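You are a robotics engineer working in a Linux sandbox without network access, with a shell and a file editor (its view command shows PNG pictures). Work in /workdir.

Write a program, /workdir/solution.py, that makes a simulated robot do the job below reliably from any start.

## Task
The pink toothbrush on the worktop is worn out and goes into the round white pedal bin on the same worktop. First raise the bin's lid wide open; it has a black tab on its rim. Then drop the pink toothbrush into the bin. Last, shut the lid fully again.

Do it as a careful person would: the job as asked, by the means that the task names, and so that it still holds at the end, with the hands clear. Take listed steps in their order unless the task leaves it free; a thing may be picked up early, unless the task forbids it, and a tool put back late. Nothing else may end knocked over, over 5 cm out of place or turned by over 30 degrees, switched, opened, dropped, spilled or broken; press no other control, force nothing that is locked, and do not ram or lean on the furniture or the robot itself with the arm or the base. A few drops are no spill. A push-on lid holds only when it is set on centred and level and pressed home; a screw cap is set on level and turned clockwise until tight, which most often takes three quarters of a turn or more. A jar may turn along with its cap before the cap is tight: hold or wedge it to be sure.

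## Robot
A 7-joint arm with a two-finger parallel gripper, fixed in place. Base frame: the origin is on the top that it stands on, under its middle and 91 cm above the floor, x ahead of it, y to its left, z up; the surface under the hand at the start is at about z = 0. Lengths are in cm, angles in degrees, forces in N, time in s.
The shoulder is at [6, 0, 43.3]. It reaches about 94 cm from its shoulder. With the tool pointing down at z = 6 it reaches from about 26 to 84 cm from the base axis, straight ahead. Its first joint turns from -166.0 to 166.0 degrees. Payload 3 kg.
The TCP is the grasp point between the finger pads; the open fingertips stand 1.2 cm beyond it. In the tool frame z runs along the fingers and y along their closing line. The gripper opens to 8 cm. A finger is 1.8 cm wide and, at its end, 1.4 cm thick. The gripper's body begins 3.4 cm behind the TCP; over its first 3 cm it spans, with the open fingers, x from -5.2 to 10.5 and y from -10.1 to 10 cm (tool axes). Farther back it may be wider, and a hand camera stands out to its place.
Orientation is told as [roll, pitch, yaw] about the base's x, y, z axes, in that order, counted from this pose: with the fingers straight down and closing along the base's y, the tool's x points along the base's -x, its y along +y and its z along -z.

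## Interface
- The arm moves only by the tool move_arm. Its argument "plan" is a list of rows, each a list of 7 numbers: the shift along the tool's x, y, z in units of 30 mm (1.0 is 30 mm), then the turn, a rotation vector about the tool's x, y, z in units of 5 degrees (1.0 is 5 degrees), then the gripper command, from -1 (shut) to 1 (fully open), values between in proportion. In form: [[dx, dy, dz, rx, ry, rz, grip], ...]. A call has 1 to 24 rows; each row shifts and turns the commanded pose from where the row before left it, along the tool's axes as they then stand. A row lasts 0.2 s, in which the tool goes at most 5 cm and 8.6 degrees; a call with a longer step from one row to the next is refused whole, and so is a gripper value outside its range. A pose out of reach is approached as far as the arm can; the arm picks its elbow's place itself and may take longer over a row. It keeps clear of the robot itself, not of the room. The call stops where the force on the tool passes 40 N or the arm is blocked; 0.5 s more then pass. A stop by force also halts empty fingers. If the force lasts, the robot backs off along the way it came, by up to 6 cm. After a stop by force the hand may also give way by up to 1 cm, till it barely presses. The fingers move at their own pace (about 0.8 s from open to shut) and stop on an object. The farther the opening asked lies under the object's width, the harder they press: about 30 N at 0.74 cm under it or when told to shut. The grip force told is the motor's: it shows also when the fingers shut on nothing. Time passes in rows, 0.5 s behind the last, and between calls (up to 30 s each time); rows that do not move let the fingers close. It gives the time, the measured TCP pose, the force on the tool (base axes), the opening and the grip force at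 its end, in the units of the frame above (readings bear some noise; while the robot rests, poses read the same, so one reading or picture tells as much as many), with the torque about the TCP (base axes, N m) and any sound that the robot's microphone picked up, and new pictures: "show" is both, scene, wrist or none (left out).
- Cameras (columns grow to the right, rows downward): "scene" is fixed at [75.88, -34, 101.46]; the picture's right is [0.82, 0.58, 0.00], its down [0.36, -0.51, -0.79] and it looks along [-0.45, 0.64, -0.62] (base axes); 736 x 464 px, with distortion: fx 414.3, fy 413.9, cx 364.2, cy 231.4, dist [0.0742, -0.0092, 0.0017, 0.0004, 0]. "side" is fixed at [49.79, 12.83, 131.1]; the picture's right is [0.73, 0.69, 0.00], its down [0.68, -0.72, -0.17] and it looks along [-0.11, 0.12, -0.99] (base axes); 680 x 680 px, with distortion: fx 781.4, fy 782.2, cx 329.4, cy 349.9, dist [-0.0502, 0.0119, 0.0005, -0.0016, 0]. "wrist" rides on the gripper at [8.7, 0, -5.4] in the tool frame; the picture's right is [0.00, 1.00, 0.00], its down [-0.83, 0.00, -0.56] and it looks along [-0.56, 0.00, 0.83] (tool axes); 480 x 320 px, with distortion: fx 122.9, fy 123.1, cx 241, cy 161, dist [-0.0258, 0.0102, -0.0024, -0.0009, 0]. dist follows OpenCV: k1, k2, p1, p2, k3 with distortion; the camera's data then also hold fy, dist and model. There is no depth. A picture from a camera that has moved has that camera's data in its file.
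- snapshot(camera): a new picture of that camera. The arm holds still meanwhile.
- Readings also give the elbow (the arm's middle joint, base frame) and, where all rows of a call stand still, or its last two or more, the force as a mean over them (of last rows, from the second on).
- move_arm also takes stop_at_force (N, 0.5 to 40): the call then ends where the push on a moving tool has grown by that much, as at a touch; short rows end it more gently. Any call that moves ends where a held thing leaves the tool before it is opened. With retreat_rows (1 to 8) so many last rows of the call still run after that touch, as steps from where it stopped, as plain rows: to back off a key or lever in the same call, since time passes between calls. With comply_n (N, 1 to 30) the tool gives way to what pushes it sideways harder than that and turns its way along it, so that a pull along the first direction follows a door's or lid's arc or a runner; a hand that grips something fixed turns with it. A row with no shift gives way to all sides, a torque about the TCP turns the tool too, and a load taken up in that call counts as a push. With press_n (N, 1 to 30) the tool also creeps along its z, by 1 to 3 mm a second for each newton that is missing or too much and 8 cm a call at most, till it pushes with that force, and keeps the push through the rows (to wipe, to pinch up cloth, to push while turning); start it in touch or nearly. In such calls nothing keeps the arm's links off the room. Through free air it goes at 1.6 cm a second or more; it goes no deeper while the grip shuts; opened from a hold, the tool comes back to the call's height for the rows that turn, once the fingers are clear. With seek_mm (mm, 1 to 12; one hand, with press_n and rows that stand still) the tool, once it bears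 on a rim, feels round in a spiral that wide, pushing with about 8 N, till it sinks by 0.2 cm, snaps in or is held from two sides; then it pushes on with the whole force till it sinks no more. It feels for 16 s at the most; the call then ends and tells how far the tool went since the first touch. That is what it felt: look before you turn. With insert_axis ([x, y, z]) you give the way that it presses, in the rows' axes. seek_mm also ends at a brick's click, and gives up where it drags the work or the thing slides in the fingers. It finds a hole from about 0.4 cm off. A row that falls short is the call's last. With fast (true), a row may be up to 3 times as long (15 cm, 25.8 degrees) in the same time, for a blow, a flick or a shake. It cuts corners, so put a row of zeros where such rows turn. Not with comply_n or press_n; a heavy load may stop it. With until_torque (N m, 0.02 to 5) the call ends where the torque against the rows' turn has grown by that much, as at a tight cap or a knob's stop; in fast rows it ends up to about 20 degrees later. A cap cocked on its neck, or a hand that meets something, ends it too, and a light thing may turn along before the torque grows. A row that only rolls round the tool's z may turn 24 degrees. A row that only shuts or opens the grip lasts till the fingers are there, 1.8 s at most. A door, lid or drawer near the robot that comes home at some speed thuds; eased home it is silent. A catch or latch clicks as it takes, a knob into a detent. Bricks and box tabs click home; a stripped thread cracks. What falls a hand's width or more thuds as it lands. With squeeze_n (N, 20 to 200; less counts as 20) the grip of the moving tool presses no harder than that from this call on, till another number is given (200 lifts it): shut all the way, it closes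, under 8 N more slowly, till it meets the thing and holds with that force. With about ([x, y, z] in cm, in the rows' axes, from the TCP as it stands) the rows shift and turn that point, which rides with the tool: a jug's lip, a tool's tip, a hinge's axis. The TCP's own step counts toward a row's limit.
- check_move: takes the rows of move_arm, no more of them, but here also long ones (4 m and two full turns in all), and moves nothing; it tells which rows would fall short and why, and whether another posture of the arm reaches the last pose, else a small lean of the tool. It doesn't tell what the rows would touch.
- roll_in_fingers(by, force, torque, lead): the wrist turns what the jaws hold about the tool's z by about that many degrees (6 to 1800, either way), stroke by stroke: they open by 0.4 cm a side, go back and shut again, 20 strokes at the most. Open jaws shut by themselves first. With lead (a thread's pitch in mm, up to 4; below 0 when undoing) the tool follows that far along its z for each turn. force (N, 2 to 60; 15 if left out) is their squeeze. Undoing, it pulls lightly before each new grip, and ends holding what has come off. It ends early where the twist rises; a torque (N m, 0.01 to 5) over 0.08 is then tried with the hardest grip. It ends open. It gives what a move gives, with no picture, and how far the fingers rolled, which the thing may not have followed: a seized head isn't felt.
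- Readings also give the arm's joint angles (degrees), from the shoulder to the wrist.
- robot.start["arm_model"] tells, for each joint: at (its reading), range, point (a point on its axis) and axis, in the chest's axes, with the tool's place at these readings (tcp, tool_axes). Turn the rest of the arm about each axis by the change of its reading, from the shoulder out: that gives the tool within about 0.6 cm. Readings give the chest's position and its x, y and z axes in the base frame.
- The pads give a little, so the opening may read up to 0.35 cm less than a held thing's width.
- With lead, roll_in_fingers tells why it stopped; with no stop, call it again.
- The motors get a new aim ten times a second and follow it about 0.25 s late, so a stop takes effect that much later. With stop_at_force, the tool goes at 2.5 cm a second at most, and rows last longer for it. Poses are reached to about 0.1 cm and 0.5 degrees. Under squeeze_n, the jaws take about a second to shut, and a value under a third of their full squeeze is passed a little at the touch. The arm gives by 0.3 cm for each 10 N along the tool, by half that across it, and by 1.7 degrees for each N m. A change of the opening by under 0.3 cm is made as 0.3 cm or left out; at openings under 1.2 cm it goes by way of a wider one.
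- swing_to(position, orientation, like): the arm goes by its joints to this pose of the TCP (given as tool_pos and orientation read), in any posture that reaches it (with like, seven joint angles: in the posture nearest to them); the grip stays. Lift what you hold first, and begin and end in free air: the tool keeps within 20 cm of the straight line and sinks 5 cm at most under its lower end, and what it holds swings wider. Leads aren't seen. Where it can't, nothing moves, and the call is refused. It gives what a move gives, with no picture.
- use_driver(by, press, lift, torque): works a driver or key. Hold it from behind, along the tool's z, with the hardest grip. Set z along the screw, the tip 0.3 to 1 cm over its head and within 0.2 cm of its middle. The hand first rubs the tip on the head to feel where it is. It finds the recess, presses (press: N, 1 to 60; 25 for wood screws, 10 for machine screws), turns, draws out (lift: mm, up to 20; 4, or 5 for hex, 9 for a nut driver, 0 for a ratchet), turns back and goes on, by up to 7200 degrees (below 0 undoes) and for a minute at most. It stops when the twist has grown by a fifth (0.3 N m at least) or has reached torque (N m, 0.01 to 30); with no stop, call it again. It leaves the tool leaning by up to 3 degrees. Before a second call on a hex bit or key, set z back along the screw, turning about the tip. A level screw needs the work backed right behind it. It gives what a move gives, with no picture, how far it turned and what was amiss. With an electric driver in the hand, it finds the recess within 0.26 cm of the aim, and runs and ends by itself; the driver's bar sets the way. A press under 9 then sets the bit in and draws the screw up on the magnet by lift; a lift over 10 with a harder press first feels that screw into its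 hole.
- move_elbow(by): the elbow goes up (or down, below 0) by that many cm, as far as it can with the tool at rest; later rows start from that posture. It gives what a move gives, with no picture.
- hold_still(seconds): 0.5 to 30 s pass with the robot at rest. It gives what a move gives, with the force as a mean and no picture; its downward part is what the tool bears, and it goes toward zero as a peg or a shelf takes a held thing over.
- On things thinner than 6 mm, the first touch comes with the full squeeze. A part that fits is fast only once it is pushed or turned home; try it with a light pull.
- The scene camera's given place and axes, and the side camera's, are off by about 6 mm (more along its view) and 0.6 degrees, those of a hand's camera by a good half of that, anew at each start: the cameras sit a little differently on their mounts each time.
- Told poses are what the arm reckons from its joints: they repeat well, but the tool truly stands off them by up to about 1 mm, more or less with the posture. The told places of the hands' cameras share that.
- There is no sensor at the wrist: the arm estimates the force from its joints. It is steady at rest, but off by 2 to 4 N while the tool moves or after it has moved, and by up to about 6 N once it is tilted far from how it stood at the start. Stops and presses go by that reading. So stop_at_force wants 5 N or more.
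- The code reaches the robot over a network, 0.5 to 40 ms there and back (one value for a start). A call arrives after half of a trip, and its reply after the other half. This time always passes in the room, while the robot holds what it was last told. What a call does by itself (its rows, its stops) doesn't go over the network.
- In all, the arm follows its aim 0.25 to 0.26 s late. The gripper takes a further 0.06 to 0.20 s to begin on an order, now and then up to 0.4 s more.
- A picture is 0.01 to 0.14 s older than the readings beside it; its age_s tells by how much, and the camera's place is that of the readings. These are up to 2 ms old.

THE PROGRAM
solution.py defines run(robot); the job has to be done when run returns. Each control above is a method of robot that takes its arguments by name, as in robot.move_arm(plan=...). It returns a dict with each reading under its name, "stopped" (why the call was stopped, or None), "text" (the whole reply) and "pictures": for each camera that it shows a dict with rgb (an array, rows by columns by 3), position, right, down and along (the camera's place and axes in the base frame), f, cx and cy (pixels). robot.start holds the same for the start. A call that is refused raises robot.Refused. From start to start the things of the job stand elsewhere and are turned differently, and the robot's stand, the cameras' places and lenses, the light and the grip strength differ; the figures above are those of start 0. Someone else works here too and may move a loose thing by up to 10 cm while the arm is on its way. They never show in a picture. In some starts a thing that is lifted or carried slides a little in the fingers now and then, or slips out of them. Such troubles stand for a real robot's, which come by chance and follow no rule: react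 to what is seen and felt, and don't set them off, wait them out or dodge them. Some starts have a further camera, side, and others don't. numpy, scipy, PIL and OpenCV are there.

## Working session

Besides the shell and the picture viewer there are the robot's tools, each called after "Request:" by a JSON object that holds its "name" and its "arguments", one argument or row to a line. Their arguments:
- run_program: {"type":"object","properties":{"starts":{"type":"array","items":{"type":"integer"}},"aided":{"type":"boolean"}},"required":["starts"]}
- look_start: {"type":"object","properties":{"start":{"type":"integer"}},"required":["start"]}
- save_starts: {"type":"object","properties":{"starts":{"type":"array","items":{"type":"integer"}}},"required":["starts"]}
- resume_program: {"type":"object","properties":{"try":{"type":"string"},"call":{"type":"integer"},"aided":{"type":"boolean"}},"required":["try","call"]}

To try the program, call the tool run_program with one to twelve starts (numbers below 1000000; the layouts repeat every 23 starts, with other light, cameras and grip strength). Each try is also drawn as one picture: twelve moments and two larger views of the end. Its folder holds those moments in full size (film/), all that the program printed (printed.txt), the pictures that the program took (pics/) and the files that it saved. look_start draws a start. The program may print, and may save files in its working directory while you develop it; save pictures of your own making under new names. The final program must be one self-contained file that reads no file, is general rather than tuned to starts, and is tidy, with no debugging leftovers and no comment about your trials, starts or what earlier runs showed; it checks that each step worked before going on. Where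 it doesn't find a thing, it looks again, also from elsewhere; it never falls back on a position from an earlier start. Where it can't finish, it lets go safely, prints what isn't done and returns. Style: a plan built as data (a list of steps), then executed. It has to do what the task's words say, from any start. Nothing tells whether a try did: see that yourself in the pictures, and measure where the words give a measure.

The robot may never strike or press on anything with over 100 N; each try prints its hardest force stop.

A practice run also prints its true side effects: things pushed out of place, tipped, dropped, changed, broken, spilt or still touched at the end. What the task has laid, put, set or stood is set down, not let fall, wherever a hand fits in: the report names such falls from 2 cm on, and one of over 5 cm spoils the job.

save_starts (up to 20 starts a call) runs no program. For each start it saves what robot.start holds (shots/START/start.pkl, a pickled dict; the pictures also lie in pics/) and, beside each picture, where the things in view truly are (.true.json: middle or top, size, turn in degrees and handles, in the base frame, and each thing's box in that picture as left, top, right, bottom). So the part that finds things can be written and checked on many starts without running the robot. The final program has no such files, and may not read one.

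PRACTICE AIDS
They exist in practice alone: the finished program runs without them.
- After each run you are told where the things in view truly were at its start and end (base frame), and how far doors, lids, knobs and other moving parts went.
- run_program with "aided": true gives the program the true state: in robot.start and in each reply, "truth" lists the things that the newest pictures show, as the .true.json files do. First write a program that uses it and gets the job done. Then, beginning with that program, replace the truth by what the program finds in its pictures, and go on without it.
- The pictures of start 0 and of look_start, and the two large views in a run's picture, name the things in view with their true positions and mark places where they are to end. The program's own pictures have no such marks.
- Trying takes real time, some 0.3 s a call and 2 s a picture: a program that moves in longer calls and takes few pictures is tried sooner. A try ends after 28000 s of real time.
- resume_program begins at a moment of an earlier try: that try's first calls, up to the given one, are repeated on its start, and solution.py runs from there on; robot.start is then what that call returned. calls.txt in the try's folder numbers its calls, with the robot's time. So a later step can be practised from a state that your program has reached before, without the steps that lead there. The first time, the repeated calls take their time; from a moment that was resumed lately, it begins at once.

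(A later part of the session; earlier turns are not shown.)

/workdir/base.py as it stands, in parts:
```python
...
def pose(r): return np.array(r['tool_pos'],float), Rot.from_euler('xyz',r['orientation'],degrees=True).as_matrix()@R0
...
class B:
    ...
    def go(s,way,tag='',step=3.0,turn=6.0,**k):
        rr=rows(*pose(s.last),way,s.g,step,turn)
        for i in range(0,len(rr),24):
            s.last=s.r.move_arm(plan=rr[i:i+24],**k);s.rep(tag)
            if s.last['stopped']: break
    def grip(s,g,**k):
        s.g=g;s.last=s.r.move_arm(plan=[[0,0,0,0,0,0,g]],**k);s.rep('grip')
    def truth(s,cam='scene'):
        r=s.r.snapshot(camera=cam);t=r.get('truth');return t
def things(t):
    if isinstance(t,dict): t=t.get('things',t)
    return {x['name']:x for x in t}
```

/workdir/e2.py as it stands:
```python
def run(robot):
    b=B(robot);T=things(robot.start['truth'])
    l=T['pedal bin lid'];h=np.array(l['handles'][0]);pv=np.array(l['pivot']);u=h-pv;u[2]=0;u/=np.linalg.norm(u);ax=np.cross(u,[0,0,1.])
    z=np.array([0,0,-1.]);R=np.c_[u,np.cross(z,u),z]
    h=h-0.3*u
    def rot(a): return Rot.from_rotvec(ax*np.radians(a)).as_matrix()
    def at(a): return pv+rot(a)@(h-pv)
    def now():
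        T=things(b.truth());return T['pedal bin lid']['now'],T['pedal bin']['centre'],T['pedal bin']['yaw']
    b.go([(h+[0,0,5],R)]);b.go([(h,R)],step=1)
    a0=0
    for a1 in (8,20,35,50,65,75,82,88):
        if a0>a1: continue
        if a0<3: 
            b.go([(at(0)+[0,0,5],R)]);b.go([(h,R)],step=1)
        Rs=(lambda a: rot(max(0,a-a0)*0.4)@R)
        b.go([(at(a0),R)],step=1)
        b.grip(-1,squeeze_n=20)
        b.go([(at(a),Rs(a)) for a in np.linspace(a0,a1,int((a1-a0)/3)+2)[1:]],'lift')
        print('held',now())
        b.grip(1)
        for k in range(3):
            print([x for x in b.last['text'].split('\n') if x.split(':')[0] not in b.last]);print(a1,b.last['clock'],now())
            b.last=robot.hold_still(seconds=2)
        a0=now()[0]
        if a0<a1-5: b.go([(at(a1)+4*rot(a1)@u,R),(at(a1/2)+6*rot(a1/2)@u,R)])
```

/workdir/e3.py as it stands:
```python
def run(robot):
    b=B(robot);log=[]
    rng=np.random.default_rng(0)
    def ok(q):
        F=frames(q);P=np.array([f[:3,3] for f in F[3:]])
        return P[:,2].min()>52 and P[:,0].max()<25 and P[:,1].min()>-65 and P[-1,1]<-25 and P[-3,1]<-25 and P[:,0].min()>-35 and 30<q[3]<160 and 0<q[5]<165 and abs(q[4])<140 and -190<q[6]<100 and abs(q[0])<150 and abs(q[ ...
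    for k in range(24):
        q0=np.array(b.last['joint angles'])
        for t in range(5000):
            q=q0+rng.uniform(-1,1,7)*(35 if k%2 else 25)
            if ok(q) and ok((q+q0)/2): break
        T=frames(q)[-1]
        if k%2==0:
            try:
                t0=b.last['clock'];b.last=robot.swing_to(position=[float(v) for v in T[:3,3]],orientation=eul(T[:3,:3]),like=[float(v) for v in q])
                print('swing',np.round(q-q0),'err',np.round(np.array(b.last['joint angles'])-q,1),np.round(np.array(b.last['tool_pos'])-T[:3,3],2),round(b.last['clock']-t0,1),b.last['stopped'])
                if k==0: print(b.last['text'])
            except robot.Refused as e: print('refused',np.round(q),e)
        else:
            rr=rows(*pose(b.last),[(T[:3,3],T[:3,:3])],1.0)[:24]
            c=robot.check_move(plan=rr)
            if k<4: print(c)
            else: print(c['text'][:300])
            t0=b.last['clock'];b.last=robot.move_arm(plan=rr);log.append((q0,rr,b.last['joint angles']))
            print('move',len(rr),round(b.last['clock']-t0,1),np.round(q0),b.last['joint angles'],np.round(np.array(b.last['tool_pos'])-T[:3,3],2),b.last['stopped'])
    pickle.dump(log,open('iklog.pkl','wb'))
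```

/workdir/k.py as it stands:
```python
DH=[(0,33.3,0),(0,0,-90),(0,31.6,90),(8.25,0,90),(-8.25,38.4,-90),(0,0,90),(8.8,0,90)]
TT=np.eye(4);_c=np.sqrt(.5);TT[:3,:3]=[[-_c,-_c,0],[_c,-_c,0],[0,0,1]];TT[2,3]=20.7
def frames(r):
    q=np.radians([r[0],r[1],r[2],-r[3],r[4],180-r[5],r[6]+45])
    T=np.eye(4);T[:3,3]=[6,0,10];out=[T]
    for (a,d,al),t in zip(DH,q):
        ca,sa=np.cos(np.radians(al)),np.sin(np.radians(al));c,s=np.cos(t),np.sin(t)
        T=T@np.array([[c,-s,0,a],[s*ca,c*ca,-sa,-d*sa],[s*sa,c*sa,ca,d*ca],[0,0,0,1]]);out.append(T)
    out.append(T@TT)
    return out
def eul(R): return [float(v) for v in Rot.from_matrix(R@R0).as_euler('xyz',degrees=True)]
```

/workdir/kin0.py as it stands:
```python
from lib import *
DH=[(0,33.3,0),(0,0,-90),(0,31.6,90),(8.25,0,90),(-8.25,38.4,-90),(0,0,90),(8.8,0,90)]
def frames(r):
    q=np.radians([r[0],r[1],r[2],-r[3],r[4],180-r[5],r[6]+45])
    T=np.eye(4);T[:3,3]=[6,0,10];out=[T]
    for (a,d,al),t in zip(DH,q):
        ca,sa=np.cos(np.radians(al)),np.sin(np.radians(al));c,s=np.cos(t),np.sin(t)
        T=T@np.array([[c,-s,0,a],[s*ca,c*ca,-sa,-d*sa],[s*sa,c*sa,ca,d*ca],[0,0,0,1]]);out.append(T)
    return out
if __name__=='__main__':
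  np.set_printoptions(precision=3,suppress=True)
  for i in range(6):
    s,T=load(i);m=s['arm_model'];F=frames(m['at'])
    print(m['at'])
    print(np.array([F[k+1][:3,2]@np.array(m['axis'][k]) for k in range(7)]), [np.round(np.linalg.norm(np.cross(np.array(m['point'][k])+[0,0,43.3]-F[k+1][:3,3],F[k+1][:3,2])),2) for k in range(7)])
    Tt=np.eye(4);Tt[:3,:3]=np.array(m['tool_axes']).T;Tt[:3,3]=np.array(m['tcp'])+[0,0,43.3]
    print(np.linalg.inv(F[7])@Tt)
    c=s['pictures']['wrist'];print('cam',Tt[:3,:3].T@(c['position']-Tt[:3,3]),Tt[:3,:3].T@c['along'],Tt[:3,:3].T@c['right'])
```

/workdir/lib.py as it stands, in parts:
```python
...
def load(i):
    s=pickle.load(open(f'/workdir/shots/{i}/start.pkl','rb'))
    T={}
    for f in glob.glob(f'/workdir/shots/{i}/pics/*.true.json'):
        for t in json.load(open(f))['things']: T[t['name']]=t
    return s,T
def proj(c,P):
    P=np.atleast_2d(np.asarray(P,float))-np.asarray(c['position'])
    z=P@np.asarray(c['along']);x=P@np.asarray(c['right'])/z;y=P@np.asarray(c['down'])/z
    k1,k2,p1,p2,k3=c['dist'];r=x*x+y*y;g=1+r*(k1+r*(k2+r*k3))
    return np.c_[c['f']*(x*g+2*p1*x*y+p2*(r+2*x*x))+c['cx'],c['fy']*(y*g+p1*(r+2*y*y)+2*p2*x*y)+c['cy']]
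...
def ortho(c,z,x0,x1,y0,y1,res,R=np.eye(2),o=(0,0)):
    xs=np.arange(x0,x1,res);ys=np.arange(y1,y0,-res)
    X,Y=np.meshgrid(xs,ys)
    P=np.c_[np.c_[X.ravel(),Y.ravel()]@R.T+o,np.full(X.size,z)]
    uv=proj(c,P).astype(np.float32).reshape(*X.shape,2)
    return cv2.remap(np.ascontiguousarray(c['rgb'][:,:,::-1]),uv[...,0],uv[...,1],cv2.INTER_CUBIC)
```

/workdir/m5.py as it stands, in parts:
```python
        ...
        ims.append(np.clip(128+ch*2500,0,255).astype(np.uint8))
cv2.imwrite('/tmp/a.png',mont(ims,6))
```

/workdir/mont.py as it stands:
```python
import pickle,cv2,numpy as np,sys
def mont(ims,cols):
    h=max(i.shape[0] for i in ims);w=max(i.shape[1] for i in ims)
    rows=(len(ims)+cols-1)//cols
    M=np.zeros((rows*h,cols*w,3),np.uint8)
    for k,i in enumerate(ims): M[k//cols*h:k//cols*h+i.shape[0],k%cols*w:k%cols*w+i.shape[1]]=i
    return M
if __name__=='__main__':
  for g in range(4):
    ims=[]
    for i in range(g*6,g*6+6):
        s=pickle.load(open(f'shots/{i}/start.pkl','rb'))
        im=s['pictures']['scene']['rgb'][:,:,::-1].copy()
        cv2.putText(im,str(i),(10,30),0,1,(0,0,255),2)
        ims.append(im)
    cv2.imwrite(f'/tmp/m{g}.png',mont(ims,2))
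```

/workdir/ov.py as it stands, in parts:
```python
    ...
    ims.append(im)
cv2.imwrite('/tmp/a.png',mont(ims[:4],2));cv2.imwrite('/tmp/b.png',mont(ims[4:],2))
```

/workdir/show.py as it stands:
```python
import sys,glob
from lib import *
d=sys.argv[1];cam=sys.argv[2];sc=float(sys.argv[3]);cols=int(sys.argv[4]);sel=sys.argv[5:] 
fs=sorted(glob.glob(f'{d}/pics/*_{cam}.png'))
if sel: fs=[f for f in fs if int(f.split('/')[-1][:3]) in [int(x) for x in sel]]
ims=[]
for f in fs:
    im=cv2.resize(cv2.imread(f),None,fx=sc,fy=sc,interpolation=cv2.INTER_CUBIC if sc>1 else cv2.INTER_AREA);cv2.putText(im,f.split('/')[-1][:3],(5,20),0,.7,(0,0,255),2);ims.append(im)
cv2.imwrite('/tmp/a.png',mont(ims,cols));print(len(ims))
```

Request:
{"name": "save_starts", "arguments": {
  "starts": [80,81,82,83,84,85,86,87,88,89,90,91,92,93,94,95,96,97,98,99]
}}

```text
shots/80: start.pkl, pics/000_scene.true.json, pics/000_wrist.true.json, pics/000_side.true.json
shots/81: start.pkl, pics/000_scene.true.json, pics/000_wrist.true.json, pics/000_side.true.json
shots/82: start.pkl, pics/000_scene.true.json, pics/000_wrist.true.json, pics/000_side.true.json
shots/83: start.pkl, pics/000_scene.true.json, pics/000_wrist.true.json, pics/000_side.true.json
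shots/84: start.pkl, pics/000_scene.true.json, pics/000_wrist.true.json, pics/000_side.true.json
shots/85: start.pkl, pics/000_scene.true.json, pics/000_wrist.true.json, pics/000_side.true.json
shots/86: start.pkl, pics/000_scene.true.json, pics/000_wrist.true.json, pics/000_side.true.json
shots/87: start.pkl, pics/000_scene.true.json, pics/000_wrist.true.json, pics/000_side.true.json
shots/88: start.pkl, pics/000_scene.true.json, pics/000_wrist.true.json, pics/000_side.true.json
shots/89: start.pkl, pics/000_scene.true.json, pics/000_wrist.true.json, pics/000_side.true.json
shots/90: start.pkl, pics/000_scene.true.json, pics/000_wrist.true.json, pics/000_side.true.json
shots/91: start.pkl, pics/000_scene.true.json, pics/000_wrist.true.json, pics/000_side.true.json
shots/92: start.pkl, pics/000_scene.true.json, pics/000_wrist.true.json, pics/000_side.true.json
shots/93: start.pkl, pics/000_scene.true.json, pics/000_wrist.true.json, pics/000_side.true.json
shots/94: start.pkl, pics/000_scene.true.json, pics/000_wrist.true.json, pics/000_side.true.json
shots/95: start.pkl, pics/000_scene.true.json, pics/000_wrist.true.json, pics/000_side.true.json
shots/96: start.pkl, pics/000_scene.true.json, pics/000_wrist.true.json, pics/000_side.true.json
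shots/97: start.pkl, pics/000_scene.true.json, pics/000_wrist.true.json, pics/000_side.true.json
shots/98: start.pkl, pics/000_scene.true.json, pics/000_wrist.true.json, pics/000_side.true.json
shots/99: start.pkl, pics/000_scene.true.json, pics/000_wrist.true.json, pics/000_side.true.json
```

```bash
cd /workdir; cat > wt0.py <<'E'
from lib import *
from kin0 import frames
from scipy.ndimage import gaussian_filter1d
RES=.5
xs=np.arange(-70,100,RES);ys=np.arange(-100,80,RES);X,Y=np.meshgrid(xs,ys);P=np.c_[X.ravel(),Y.ravel(),np.zeros(X.size)]
def grads(c,s,b):
    h,w=c['rgb'].shape[:2]
    m=np.ones((h,w),np.uint8)
    def hull(pts):
        pts=np.array(pts,float);z=(pts-c['position'])@c['along'];pts=pts[z>3]
        if len(pts)>2: cv2.fillConvexPoly(m,cv2.convexHull(np.clip(proj(c,pts),-3000,3000).astype(np.int32)),0)
    a=np.linspace(0,6.28,24)
    hull([(b[0]+13.5*np.cos(t),b[1]+13.5*np.sin(t),z) for t in a for z in(0,38)])
    hull([(x,y,z) for x in(-22,15) for y in(-17,22) for z in(0,10)])
    uv=proj(c,P).astype(np.float32).reshape(*X.shape,2)
    d=P-c['position'];z=d@c['along']
    ok=(z>0.35*np.linalg.norm(d,axis=1)).reshape(X.shape)
    g=np.log(c['rgb'].astype(np.float32).mean(2)+5)
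    g=cv2.GaussianBlur(cv2.remap(g,uv[...,0],uv[...,1],cv2.INTER_LINEAR),(0,0),1.2)
    ok&=cv2.remap(m,uv[...,0],uv[...,1],cv2.INTER_NEAREST)>0
    ok=cv2.erode(ok.astype(np.uint8),np.ones((9,9)))>0
    gx=cv2.Sobel(g,-1,1,0)/8/RES;gy=cv2.Sobel(g,-1,0,1)/8/RES
    return X[ok],Y[ok],gx[ok],gy[ok]
def prof(G,th,lo=-200,hi=200):
    x,y,gx,gy=G;n=np.cos(th),np.sin(th)
    d=x*n[0]+y*n[1];t=-x*n[1]+y*n[0];gn=gx*n[0]+gy*n[1];gt=-gx*n[1]+gy*n[0]
    k=(t>lo)&(t<hi)
    v=np.sign(gn)*np.maximum(0,np.abs(gn)-3*np.abs(gt));v=v/(np.abs(v)+0.04)
    i=np.clip((d+150)/.25,0,1199).astype(int)
    return gaussian_filter1d(np.bincount(i[k],v[k],1200),2)
if __name__=='__main__':
  import matplotlib
E
python3 -c "import matplotlib" ; cat > wt1.py <<'E'
from wt0 import *
TH={0:90,6:90,21:90,2:0,7:0,8:0,20:0,22:0,10:135}
D=np.arange(1200)*.25-150+.125
img=np.full((23*70,1600,3),255,np.uint8)
for L in range(23):
    th=np.radians(TH.get(L,45));out=[]
    for i in range(L,100,23):
        s,T=load(i);b=T['pedal bin']['centre'];db=b[0]*np.cos(th)+b[1]*np.sin(th)
        for cn,col in (('scene',(0,0,255)),('wrist',(0,160,0)),('side',(255,0,0))):
            if cn not in s['pictures']: print('no',cn,i);continue
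            G=grads(s['pictures'][cn],s,b);p=prof(G,th,-65,40)
            cv2.polylines(img,[np.c_[(D-db+65)*16,L*70+40-p*0.5].astype(np.int32)],False,col,1)
    cv2.putText(img,str(L),(5,L*70+30),0,.7,(0,0,0),2)
for x in range(-65,36,5): cv2.line(img,((x+65)*16,0),((x+65)*16,2000),(200,200,200),1);cv2.putText(img,str(x),((x+65)*16,12),0,.4,(0,0,0),1)
cv2.imwrite('/tmp/a.png',img)
E
python3 wt1.py
```

```text
Traceback (most recent call last):
  File "<string>", line 1, in <module>
    import matplotlib
ModuleNotFoundError: No module named 'matplotlib'
```

View /tmp/a.png

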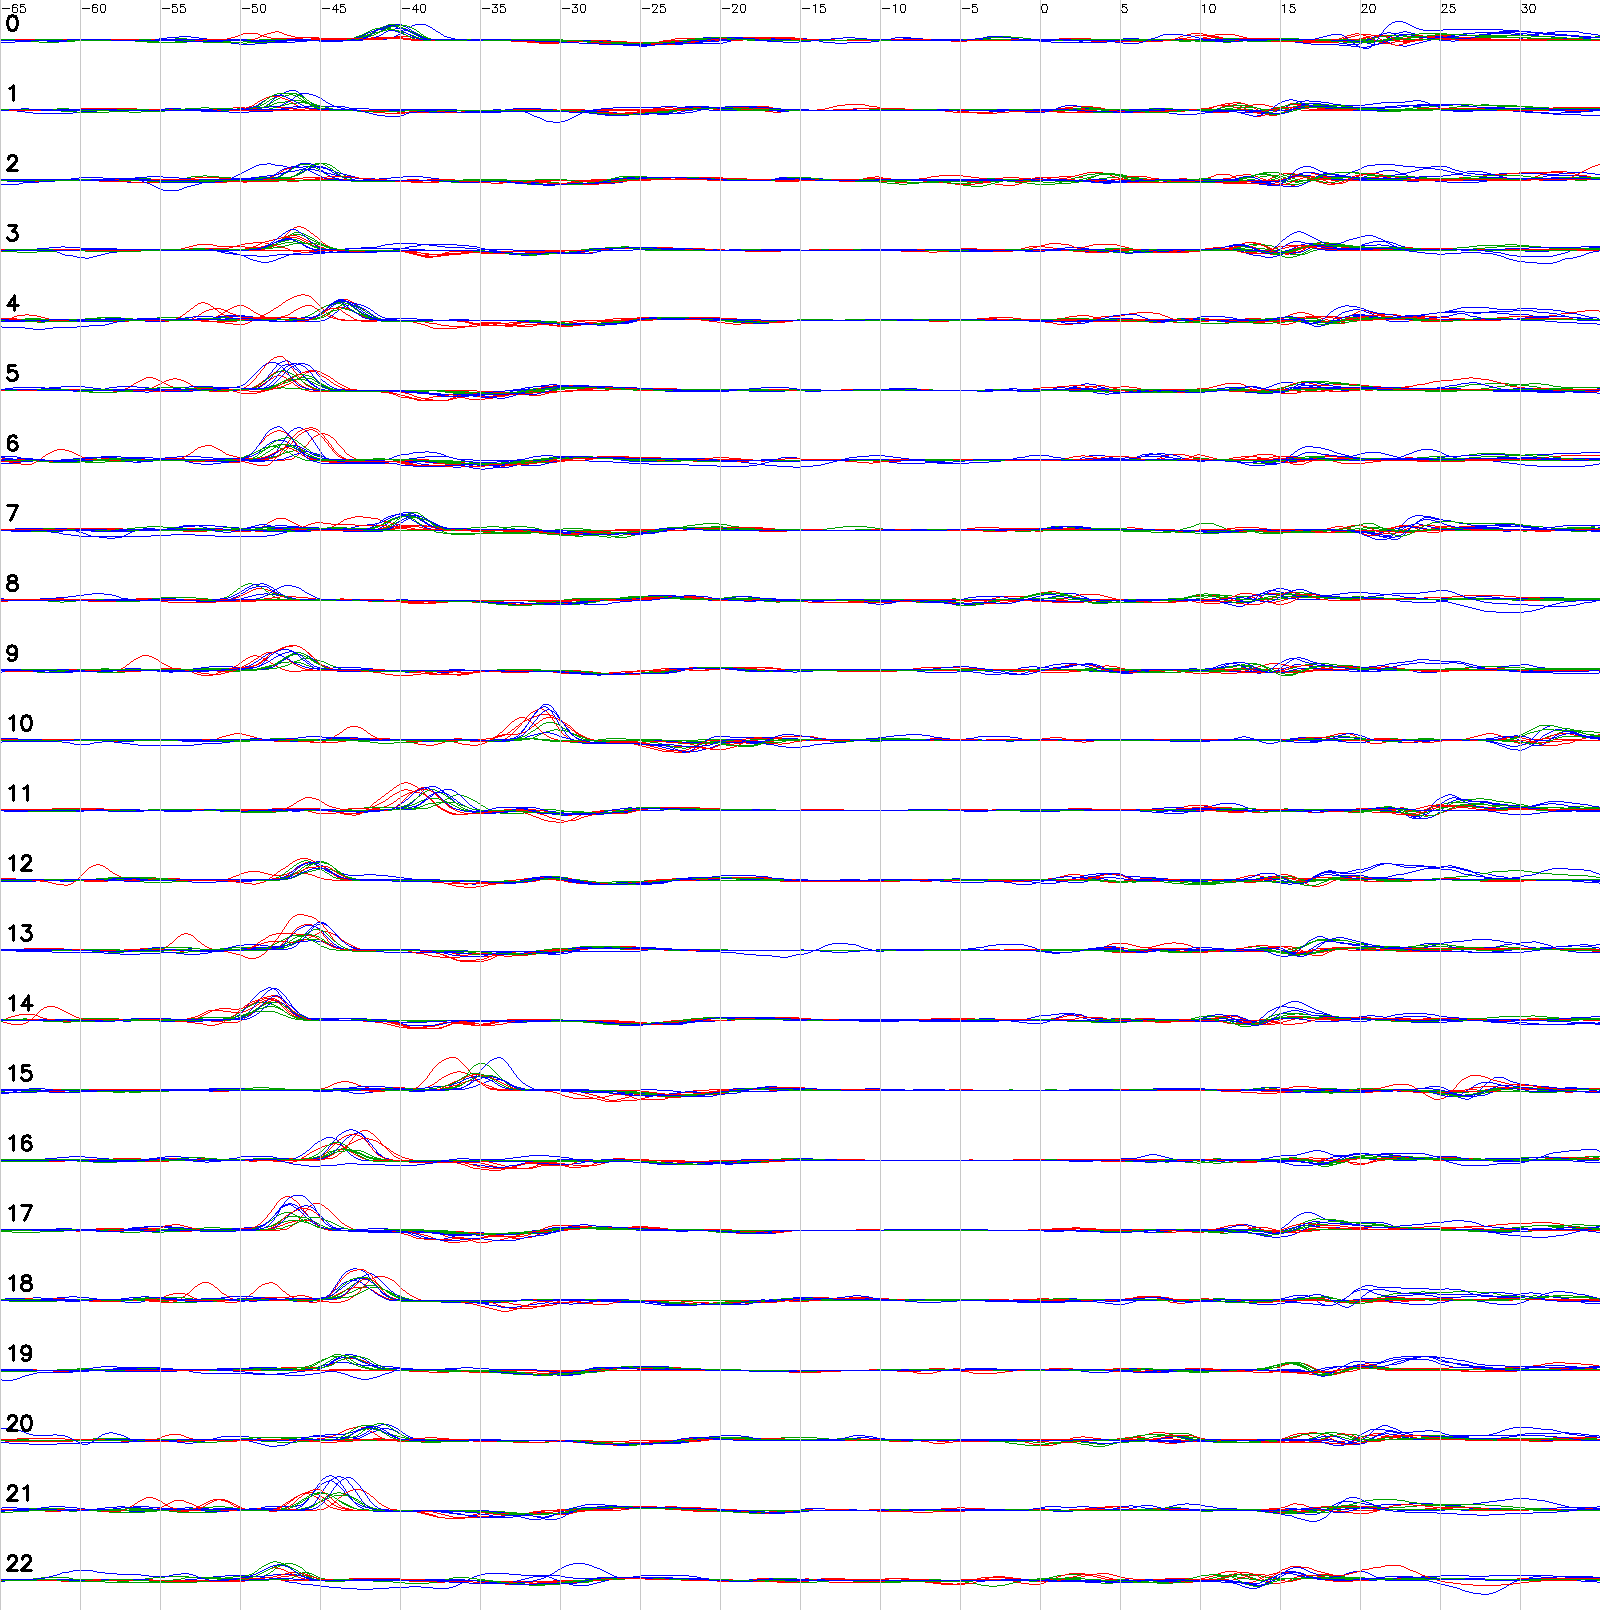

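```bash
cd /workdir; cat > e4.py <<'E'
def run(robot):
    b=B(robot);T=things(robot.start['truth'])
    # start 19: wall normal at 45 degrees
    l=T['pedal bin lid'];h=np.array(l['handles'][0]);pv=np.array(l['pivot']);u=h-pv;u[2]=0;u/=np.linalg.norm(u);ax=np.cross(u,[0,0,1.])
    c=np.array(T['pedal bin']['centre']);c[2]=0
    z=np.array([0,0,-1.]);R=np.c_[u,np.cross(z,u),z]
    b.grip(-1)
    def touch(p,R,d,L,tag):
        b.go([(p,R)]);b.go([(p+d*L,R)],tag,step=0.15,stop_at_force=5)
        q=pose(b.last)[0];print('TOUCH',tag,q,np.round((q-c)@u,2),b.last['contact_force']);b.go([(p,R)])
    for r,hh in ((14.3,38.5),(11,40.5),(8,41),(4,41.5),(0,41.5)):
        b.go([(c+u*r+[0,0,44],R)])
        touch(c+u*r+[0,0,hh],R,z,3.5,'top r=%s'%r)
    n=np.array([1,1,0])/2**.5
    b.go([(np.array([45,5,60.]),R)])
    zz=n*np.sin(np.radians(60))+z*np.cos(np.radians(60));y=np.cross([0,0,1.],n);Rw=np.c_[np.cross(y,zz),y,zz]
    for p in ([48,16,55.],):
        p=np.array(p);b.go([(p,Rw)],show='both');b.go([(p+n*10,Rw)],'wall',step=0.3,stop_at_force=5,show='both')
        q=pose(b.last)[0];print('WALL',q@n, 'tip',q@n+1.2*np.sin(np.radians(60))+0.9*.5);b.go([(p,Rw)])
E
cat base.py k.py e4.py > solution.py
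```

```text
(no output)
```

Request:
{"name": "run_program", "arguments": {
  "starts": [19],
  "aided": true
}}

```text
start 19: the program ran to its end; ended at 42 s after 25 calls; force stops 1, the hardest at 40 N; side effects: none; picture: runs/009_start19/film.png
truly, at the start (base frame, cm): pedal bin lid middle [54.7, -10.3, 36.3], turned to -0.0 degrees (shut 0.0, open 94.0); toothbrush middle [28.9, 1.6, 0.8], turned 96.0 degrees; pedal bin middle [54.8, -10.3, 17.3], turned -91.0 degrees
truly, at the end (base frame, cm): pedal bin lid middle [54.7, -10.3, 36.3], turned to -0.0 degrees (shut 0.0, open 94.0); toothbrush middle [28.9, 1.6, 0.8], turned 96.0 degrees; pedal bin middle [54.8, -10.3, 17.3], turned -91.0 degrees; soap dispenser pump middle [40.2, 17.5, 15.8], slid to -0.0 (shut 0.0, open 1.3)
truly, parts that move: pedal bin lid turns from 0 (shut) to 94 (open) degrees: -0 at the start, -0 to -0 on the way, -0 at the end; soap dispenser pump slides from 0 (shut) to 13 (open) mm: -0 at the start, -0 to -0 on the way, -0 at the end; pedal turns from 0 (shut) to 6 (open) degrees: -0 at the start, -0 to -0 on the way, -0 at the end
None []
 t 22.5 [50.82, -10.19, 43.88] [-0.2, 0.4, -1.2] F [-1.2, -0.9, -0.8] T [-0.03, -0.09, -0.08] w 0.0 27.5 q [-8.8, -15.2, -3.7, 134.0, -1.4, 61.5, -10.5] None []
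 t 23.2 [50.78, -10.34, 41.55] [0.5, 0.0, -1.2] F [-0.7, 1.1, 1.3] T [-0.19, 0.02, 0.03] w 0.0 27.0 q [-8.8, -14.0, -4.2, 136.5, -0.6, 57.5, -11.3] None []
top r=4 t 26.4 [50.82, -10.24, 40.07] [0.2, -0.1, -0.9] F [1.8, -1.0, 0.8] T [0.04, 0.29, -0.01] w 0.0 27.2 q [-8.7, -13.0, -4.1, 137.9, -0.9, 55.1, -11.3] stopped in row 13: the force on the tool changed by as much as was asked; the commanded pose now lies on the row's line, as far along as the tool got []
TOUCH top r=4 [ 50.82 -10.24  40.07] 3.98 [1.8, -1.0, 0.8]
 t 27.2 [50.8, -10.23, 41.46] [-0.3, -0.2, -0.9] F [0.9, -1.0, -1.7] T [0.02, 0.09, -0.1] w 0.0 26.5 q [-8.7, -14.1, -3.9, 136.8, -1.4, 57.0, -10.8] None []
 t 28.1 [54.79, -10.33, 43.98] [0.0, 0.5, -1.5] F [0.5, -0.1, -2.8] T [-0.11, 0.19, 0.09] w 0.0 27.2 q [-8.3, -8.4, -3.5, 126.7, -0.7, 62.1, -10.0] None []
 t 28.9 [54.83, -10.32, 41.48] [0.2, 0.0, -0.9] F [-1.9, 0.3, -0.5] T [-0.11, -0.16, -0.06] w 0.0 27.2 q [-8.2, -7.2, -3.7, 129.3, -0.3, 57.9, -10.8] None []
top r=0 t 31.7 [54.85, -10.33, 40.21] [0.2, 0.0, -0.9] F [-0.6, -0.5, 0.1] T [0.03, -0.01, 0.08] w 0.0 26.7 q [-8.2, -6.3, -3.7, 130.4, -0.3, 56.0, -10.8] stopped in row 11: the force on the tool changed by as much as was asked; the commanded pose now lies on the row's line, as far along as the tool got []
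TOUCH top r=0 [ 54.85 -10.33  40.21] -0.05 [-0.6, -0.5, 0.1]
 t 32.4 [54.81, -10.28, 41.5] [-0.3, -0.2, -1.4] F [0.4, 0.1, -1.0] T [-0.12, -0.01, 0.0] w 0.0 27.2 q [-8.2, -7.4, -3.6, 129.7, -0.8, 57.4, -9.8] None []
 t 34.8 [44.91, 4.97, 60.0] [0.0, -0.3, -1.1] F [1.2, -0.6, -1.5] T [-0.01, 0.15, -0.12] w 0.0 26.6 q [-1.4, -30.0, 6.5, 123.3, 3.2, 86.2, 5.1] None []
 t 38.0 [48.0, 16.0, 55.0] [0.0, -60.0, 44.9] F [0.3, -0.6, -1.4] T [0.01, 0.01, 0.2] w 0.0 27.0 q [47.1, -44.5, -23.2, 159.3, 37.1, 7.1, -58.1] None []
wall t 41.0 [50.29, 18.25, 55.13] [0.2, -60.0, 44.7] F [-1.3, 0.5, -0.3] T [-0.07, 0.11, 0.04] w 0.0 0.2 q [53.3, -38.7, -26.3, 154.8, 38.7, 4.0, -58.7] stopped in row 13: the force on the tool passed its limit at 40 N (the readings are from after the stop); the commanded pose is now the measured one []
WALL 48.46509878252596 tip 49.954329267067294
 t 42.0 [47.98, 16.13, 54.99] [0.1, -60.0, 44.7] F [1.2, 1.0, -0.3] T [-0.08, 0.15, 0.08] w 0.0 0.0 q [47.4, -44.4, -23.2, 159.3, 36.9, 6.8, -57.8] None []
```

```bash
cd /workdir; grep TOUCH runs/009_start19/printed.txt; python3 show.py runs/009_start19 scene 1 2
```

```text
TOUCH top r=14.3 [ 40.59 -10.05  36.83] 14.21 [0.8, -0.8, 0.2]
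TOUCH top r=11 [ 43.83 -10.08  38.68] 10.97 [0.3, -0.4, -0.1]
TOUCH top r=8 [ 46.75 -10.13  39.46] 8.05 [1.4, 0.1, -0.5]
TOUCH top r=4 [ 50.82 -10.24  40.07] 3.98 [1.8, -1.0, 0.8]
TOUCH top r=0 [ 54.85 -10.33  40.21] -0.05 [-0.6, -0.5, 0.1]
3
```

View /tmp/a.png

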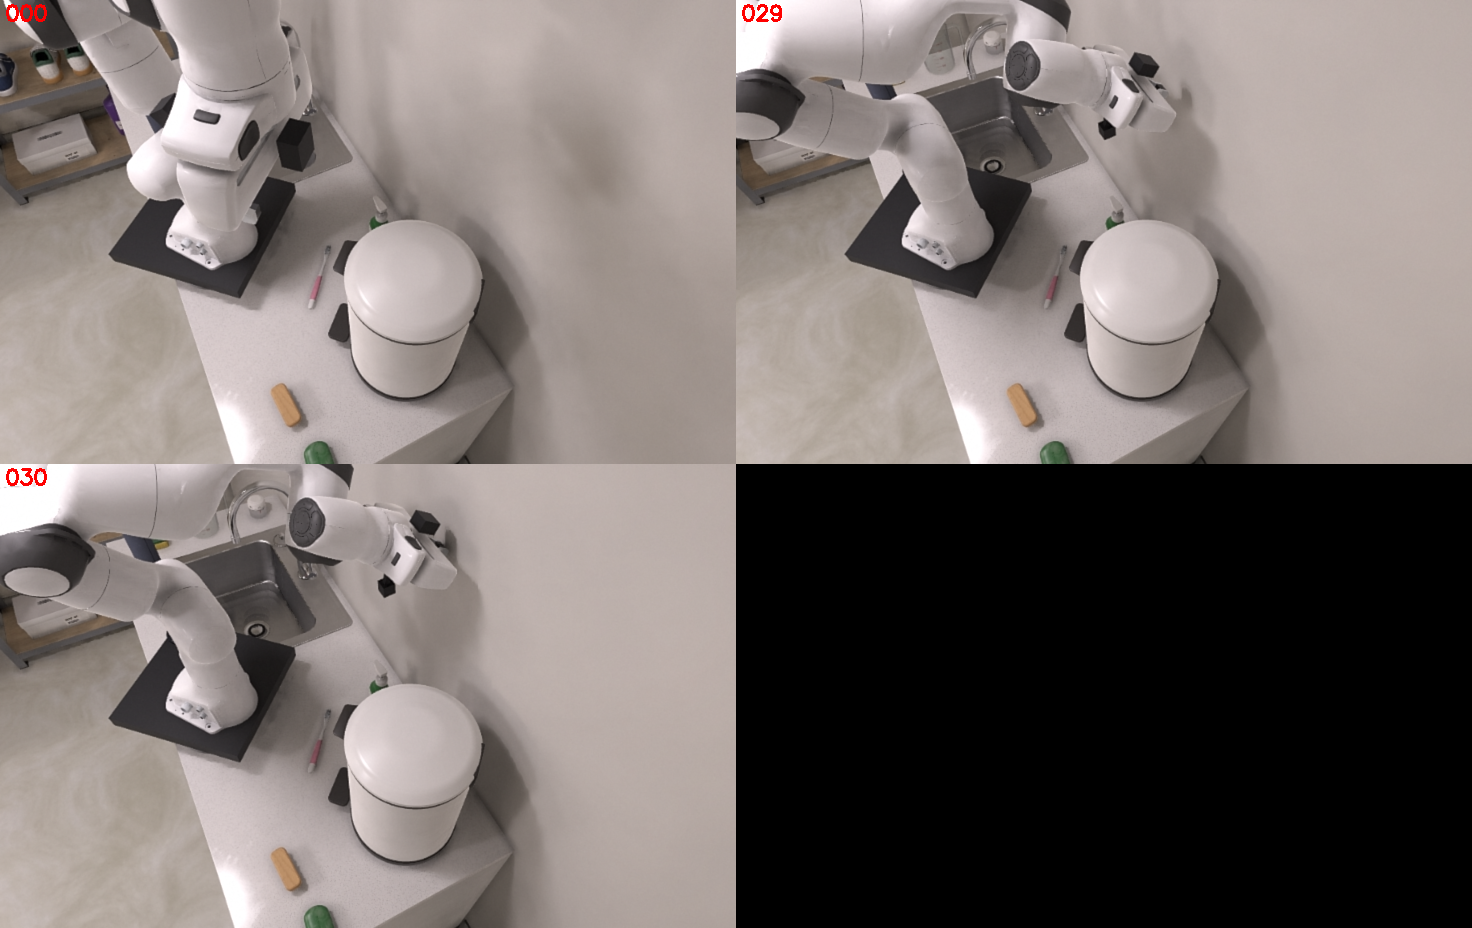

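```bash
cd /workdir; cat > e5.py <<'E'
def run(robot):
    b=B(robot);T=things(robot.start['truth'])
    c=np.array(T['pedal bin']['centre']);c[2]=0
    z=np.array([0,0,-1.])
    b.grip(-1)
    def st():
        T=things(b.truth())['pedal bin'];print('   BIN',T['centre'],T['yaw'],T['tilt'],T['foot_top_z'])
    d=np.array([np.cos(-.8),np.sin(-.8),0])
    for h in (31,22):
        zz=d*np.sin(np.radians(55))+z*np.cos(np.radians(55));y=np.cross([0,0,1.],d);Rw=np.c_[np.cross(y,zz),y,zz]
        p=c-d*15+[0,0,h]
        b.go([(p-d*2+[0,0,48-h],Rw),(p,Rw)],show='scene')
        for k in range(7):
            b.go([(p+d*0.5*(k+1),Rw)],'push',step=.25);st()
        b.go([(p,Rw)],step=.5);st()
        c=np.array(things(b.truth())['pedal bin']['centre']);c[2]=0
E
cat base.py k.py e5.py > solution.py
```

```text
(no output)
```

Request:
{"name": "run_program", "arguments": {
  "starts": [19],
  "aided": true
}}

```text
start 19: the program ran to its end; ended at 30 s after 37 calls; force stops 0; side effects: none; picture: runs/010_start19/film.png
truly, at the start (base frame, cm): pedal bin lid middle [54.7, -10.3, 36.3], turned to -0.0 degrees (shut 0.0, open 94.0); toothbrush middle [28.9, 1.6, 0.8], turned 96.0 degrees; pedal bin middle [54.8, -10.3, 17.3], turned -91.0 degrees
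truly, at the end (base frame, cm): pedal bin lid middle [57.8, -13.4, 36.3], turned to -0.0 degrees (shut 0.0, open 94.0); toothbrush middle [28.9, 1.6, 0.8], turned 96.0 degrees; pedal bin middle [57.9, -13.4, 17.3], turned -92.0 degrees; soap dispenser pump middle [40.2, 17.5, 15.8], slid to -0.0 (shut 0.0, open 1.3); pedal middle [42.9, -12.8, 3.9], turned to -0.0 degrees (shut 0.0, open 6.0); soap dispenser middle [40.9, 16.8, 6.9], turned -45.0 degrees; nail brush middle [34.0, -31.5, 1.7], turned -40.0 degrees; bar of soap middle [45.3, -40.0, 1.5], turned -50.0 degrees
truly, parts that move: pedal bin lid turns from 0 (shut) to 94 (open) degrees: -0 at the start, -0 to -0 on the way, -0 at the end; soap dispenser pump slides from 0 (shut) to 13 (open) mm: -0 at the start, -0 to -0 on the way, -0 at the end; pedal turns from 0 (shut) to 6 (open) degrees: -0 at the start, -0 to -0 on the way, -0 at the end

   BIN [55.7, -11.1, 17.3] -92.0 0 [0.0, 34.5]
push t 13.6 [46.49, -1.71, 31.07] [0.1, -55.1, -46.1] F [-5.2, 1.5, 2.6] T [-0.01, 0.09, 0.33] w 0.0 26.9 q [-63.7, -65.1, 104.6, 162.2, 83.2, 7.0, 13.7] None []
   BIN [56.1, -11.5, 17.3] -92.0 0 [0.0, 34.5]
push t 14.5 [46.71, -2.03, 31.02] [0.3, -55.3, -46.3] F [-6.0, 3.1, 4.0] T [-0.06, -0.06, 0.28] w 0.0 26.9 q [-65.2, -64.2, 105.1, 161.5, 85.1, 5.7, 11.3] None []
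   BIN [56.4, -11.8, 17.3] -92.0 0 [0.0, 34.5]
 t 16.5 [44.47, 0.3, 30.94] [0.0, -55.1, -46.1] F [0.5, -1.3, 0.0] T [0.11, 0.09, 0.12] w 0.0 26.8 q [-54.3, -69.6, 103.9, 166.4, 75.8, 13.0, 25.7] None []
   BIN [56.4, -11.8, 17.3] -92.0 0 [0.0, 34.5]
 t 20.3 [45.91, -1.01, 21.9] [-0.3, -54.7, -45.5] F [0.0, -0.1, 1.3] T [0.06, 0.28, 0.07] w 0.0 27.0 q [-70.4, -74.7, 122.3, 153.6, 109.8, 7.6, 3.2] None []
push t 21.4 [46.22, -1.3, 22.02] [-0.2, -54.6, -45.6] F [-0.9, 0.4, 0.0] T [-0.1, 0.15, 0.13] w 0.0 27.3 q [-70.8, -75.5, 121.7, 153.3, 110.4, 8.5, 2.3] None []
   BIN [56.4, -11.8, 17.3] -92.0 0 [0.0, 34.5]
push t 22.6 [46.73, -1.82, 21.99] [0.2, -55.3, -45.9] F [-2.4, -0.4, 0.5] T [-0.06, 0.06, 0.3] w 0.0 26.7 q [-71.2, -77.9, 121.6, 152.5, 112.5, 9.7, 0.9] None []
   BIN [56.4, -11.8, 17.3] -92.0 0 [0.0, 34.5]
push t 23.6 [46.92, -1.89, 22.02] [0.2, -55.2, -45.8] F [-5.1, 4.1, 1.0] T [0.0, 0.17, 0.17] w 0.0 26.6 q [-71.4, -78.3, 121.3, 152.3, 112.8, 10.2, 0.5] None []
   BIN [56.4, -11.8, 17.3] -92.0 0 [0.0, 34.5]
push t 24.8 [47.29, -2.51, 22.09] [-0.3, -54.6, -45.8] F [-4.1, 3.4, 2.0] T [0.08, 0.13, 0.13] w 0.0 26.7 q [-72.4, -78.8, 120.5, 152.0, 112.6, 11.5, -0.4] None []
   BIN [56.9, -12.3, 17.3] -92.0 0 [0.0, 34.5]
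push t 26.0 [47.73, -2.89, 22.01] [0.2, -55.5, -46.0] F [-5.6, 2.3, 3.5] T [0.05, 0.09, 0.2] w 0.0 26.9 q [-72.7, -80.9, 120.6, 151.2, 114.8, 12.2, -1.6] None []
   BIN [57.3, -12.7, 17.3] -92.0 0 [0.0, 34.5]
push t 26.9 [48.03, -3.15, 21.92] [-0.2, -54.8, -45.6] F [-3.9, 3.4, 2.6] T [0.0, 0.17, 0.15] w 0.0 27.1 q [-73.3, -81.3, 120.1, 150.9, 114.9, 13.3, -2.5] None []
   BIN [57.5, -13.0, 17.3] -92.0 0 [0.0, 34.5]
push t 28.1 [48.38, -3.58, 22.01] [-0.1, -54.9, -45.7] F [-2.7, 4.3, -0.5] T [-0.17, 0.23, 0.18] w 0.0 27.0 q [-74.0, -82.3, 119.7, 150.5, 115.6, 14.2, -3.3] None []
   BIN [57.9, -13.4, 17.3] -92.0 0 [0.0, 34.5]
 t 30.3 [46.03, -1.19, 21.97] [-0.2, -54.8, -45.7] F [-1.3, -2.4, 1.2] T [0.17, 0.03, 0.3] w 0.0 26.5 q [-70.5, -75.3, 122.1, 153.6, 109.8, 8.1, 3.3] None []
   BIN [57.9, -13.4, 17.3] -92.0 0 [0.0, 34.5]
```

```bash
cd /workdir; cat > m6.py <<'E'
from lib import *
ims=[]
for z in (10,8):
  for cn in ('scene','side'):
    L=[]
    for i in range(100):
        s,T=load(i);c=s['pictures'][cn]
        im=ortho(c,z,-35,25,-25,35,0.1).astype(np.float32).mean(2)
        im[im==0]=np.nan
        L.append(im/np.nanpercentile(c['rgb'],80))
    m=np.nan_to_num(np.nanmedian(L,axis=0))
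    im=cv2.cvtColor(np.clip(m**.6*255,0,255).astype(np.uint8),cv2.COLOR_GRAY2BGR)
    for x in range(-30,25,5):
        for y in range(-20,35,5): cv2.circle(im,(int((x+35)*10),int((35-y)*10)),3 if x==0 or y==0 else 1,(0,0,255),-1)
    ims.append(im)
cv2.imwrite('/tmp/a.png',mont(ims,2))
E
python3 m6.py 2>/dev/null
cat > m7.py <<'E'
from kin0 import *
from scipy.ndimage import gaussian_filter1d
Tt=np.eye(4);c=np.sqrt(.5);Tt[:3,:3]=[[-c,-c,0],[c,-c,0],[0,0,1]];Tt[2,3]=20.7
out=[]
for i in range(100):
    s,T=load(i);F=frames(s['joint angles']);H=F[7]@Tt
    for cn in('scene','side'):
        c=s['pictures'][cn];d=H[:3,:3].T@(c['position']-H[:3,3]);r=np.linalg.norm(d);uv=proj(c,H[:3,3]-H[:3,2]*8)[0]
        if 60<uv[0]<c['rgb'].shape[1]-60 and 60<uv[1]<c['rgb'].shape[0]-60: out.append((i,cn,d/r,r))
ims=[]
for ax,sg in ((1,-1),(0,-1),(0,1)):
  for i,cn,d,r in sorted(out,key=lambda o:-sg*o[2][ax])[:3]:
    s,T=load(i);F=frames(s['joint angles']);H=F[7]@Tt;c=s['pictures'][cn]
    a=np.arange(-15,15,.05);b=np.arange(-25,5,.05);A,Bv=np.meshgrid(a,b)
    P=np.zeros((A.size,3));P[:,1-ax]=A.ravel();P[:,2]=Bv.ravel()
    uv=proj(c,P@H[:3,:3].T+H[:3,3]).astype(np.float32).reshape(*A.shape,2)
    im=cv2.remap(np.ascontiguousarray(c['rgb'][:,:,::-1]),uv[...,0],uv[...,1],cv2.INTER_CUBIC)
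    for x in range(-14,15,2):
        for y in range(-24,5,2): cv2.circle(im,(int((x+15)*20),int((y+25)*20)),3 if x==0 or y==0 else 1,(0,0,255),-1)
    cv2.putText(im,f'{i} {np.round(d,2)}',(5,20),0,.6,(255,0,0),2);ims.append(im)
cv2.imwrite('/tmp/b.png',mont(ims,3))
E
python3 m7.py
```

```text
(no output)
```

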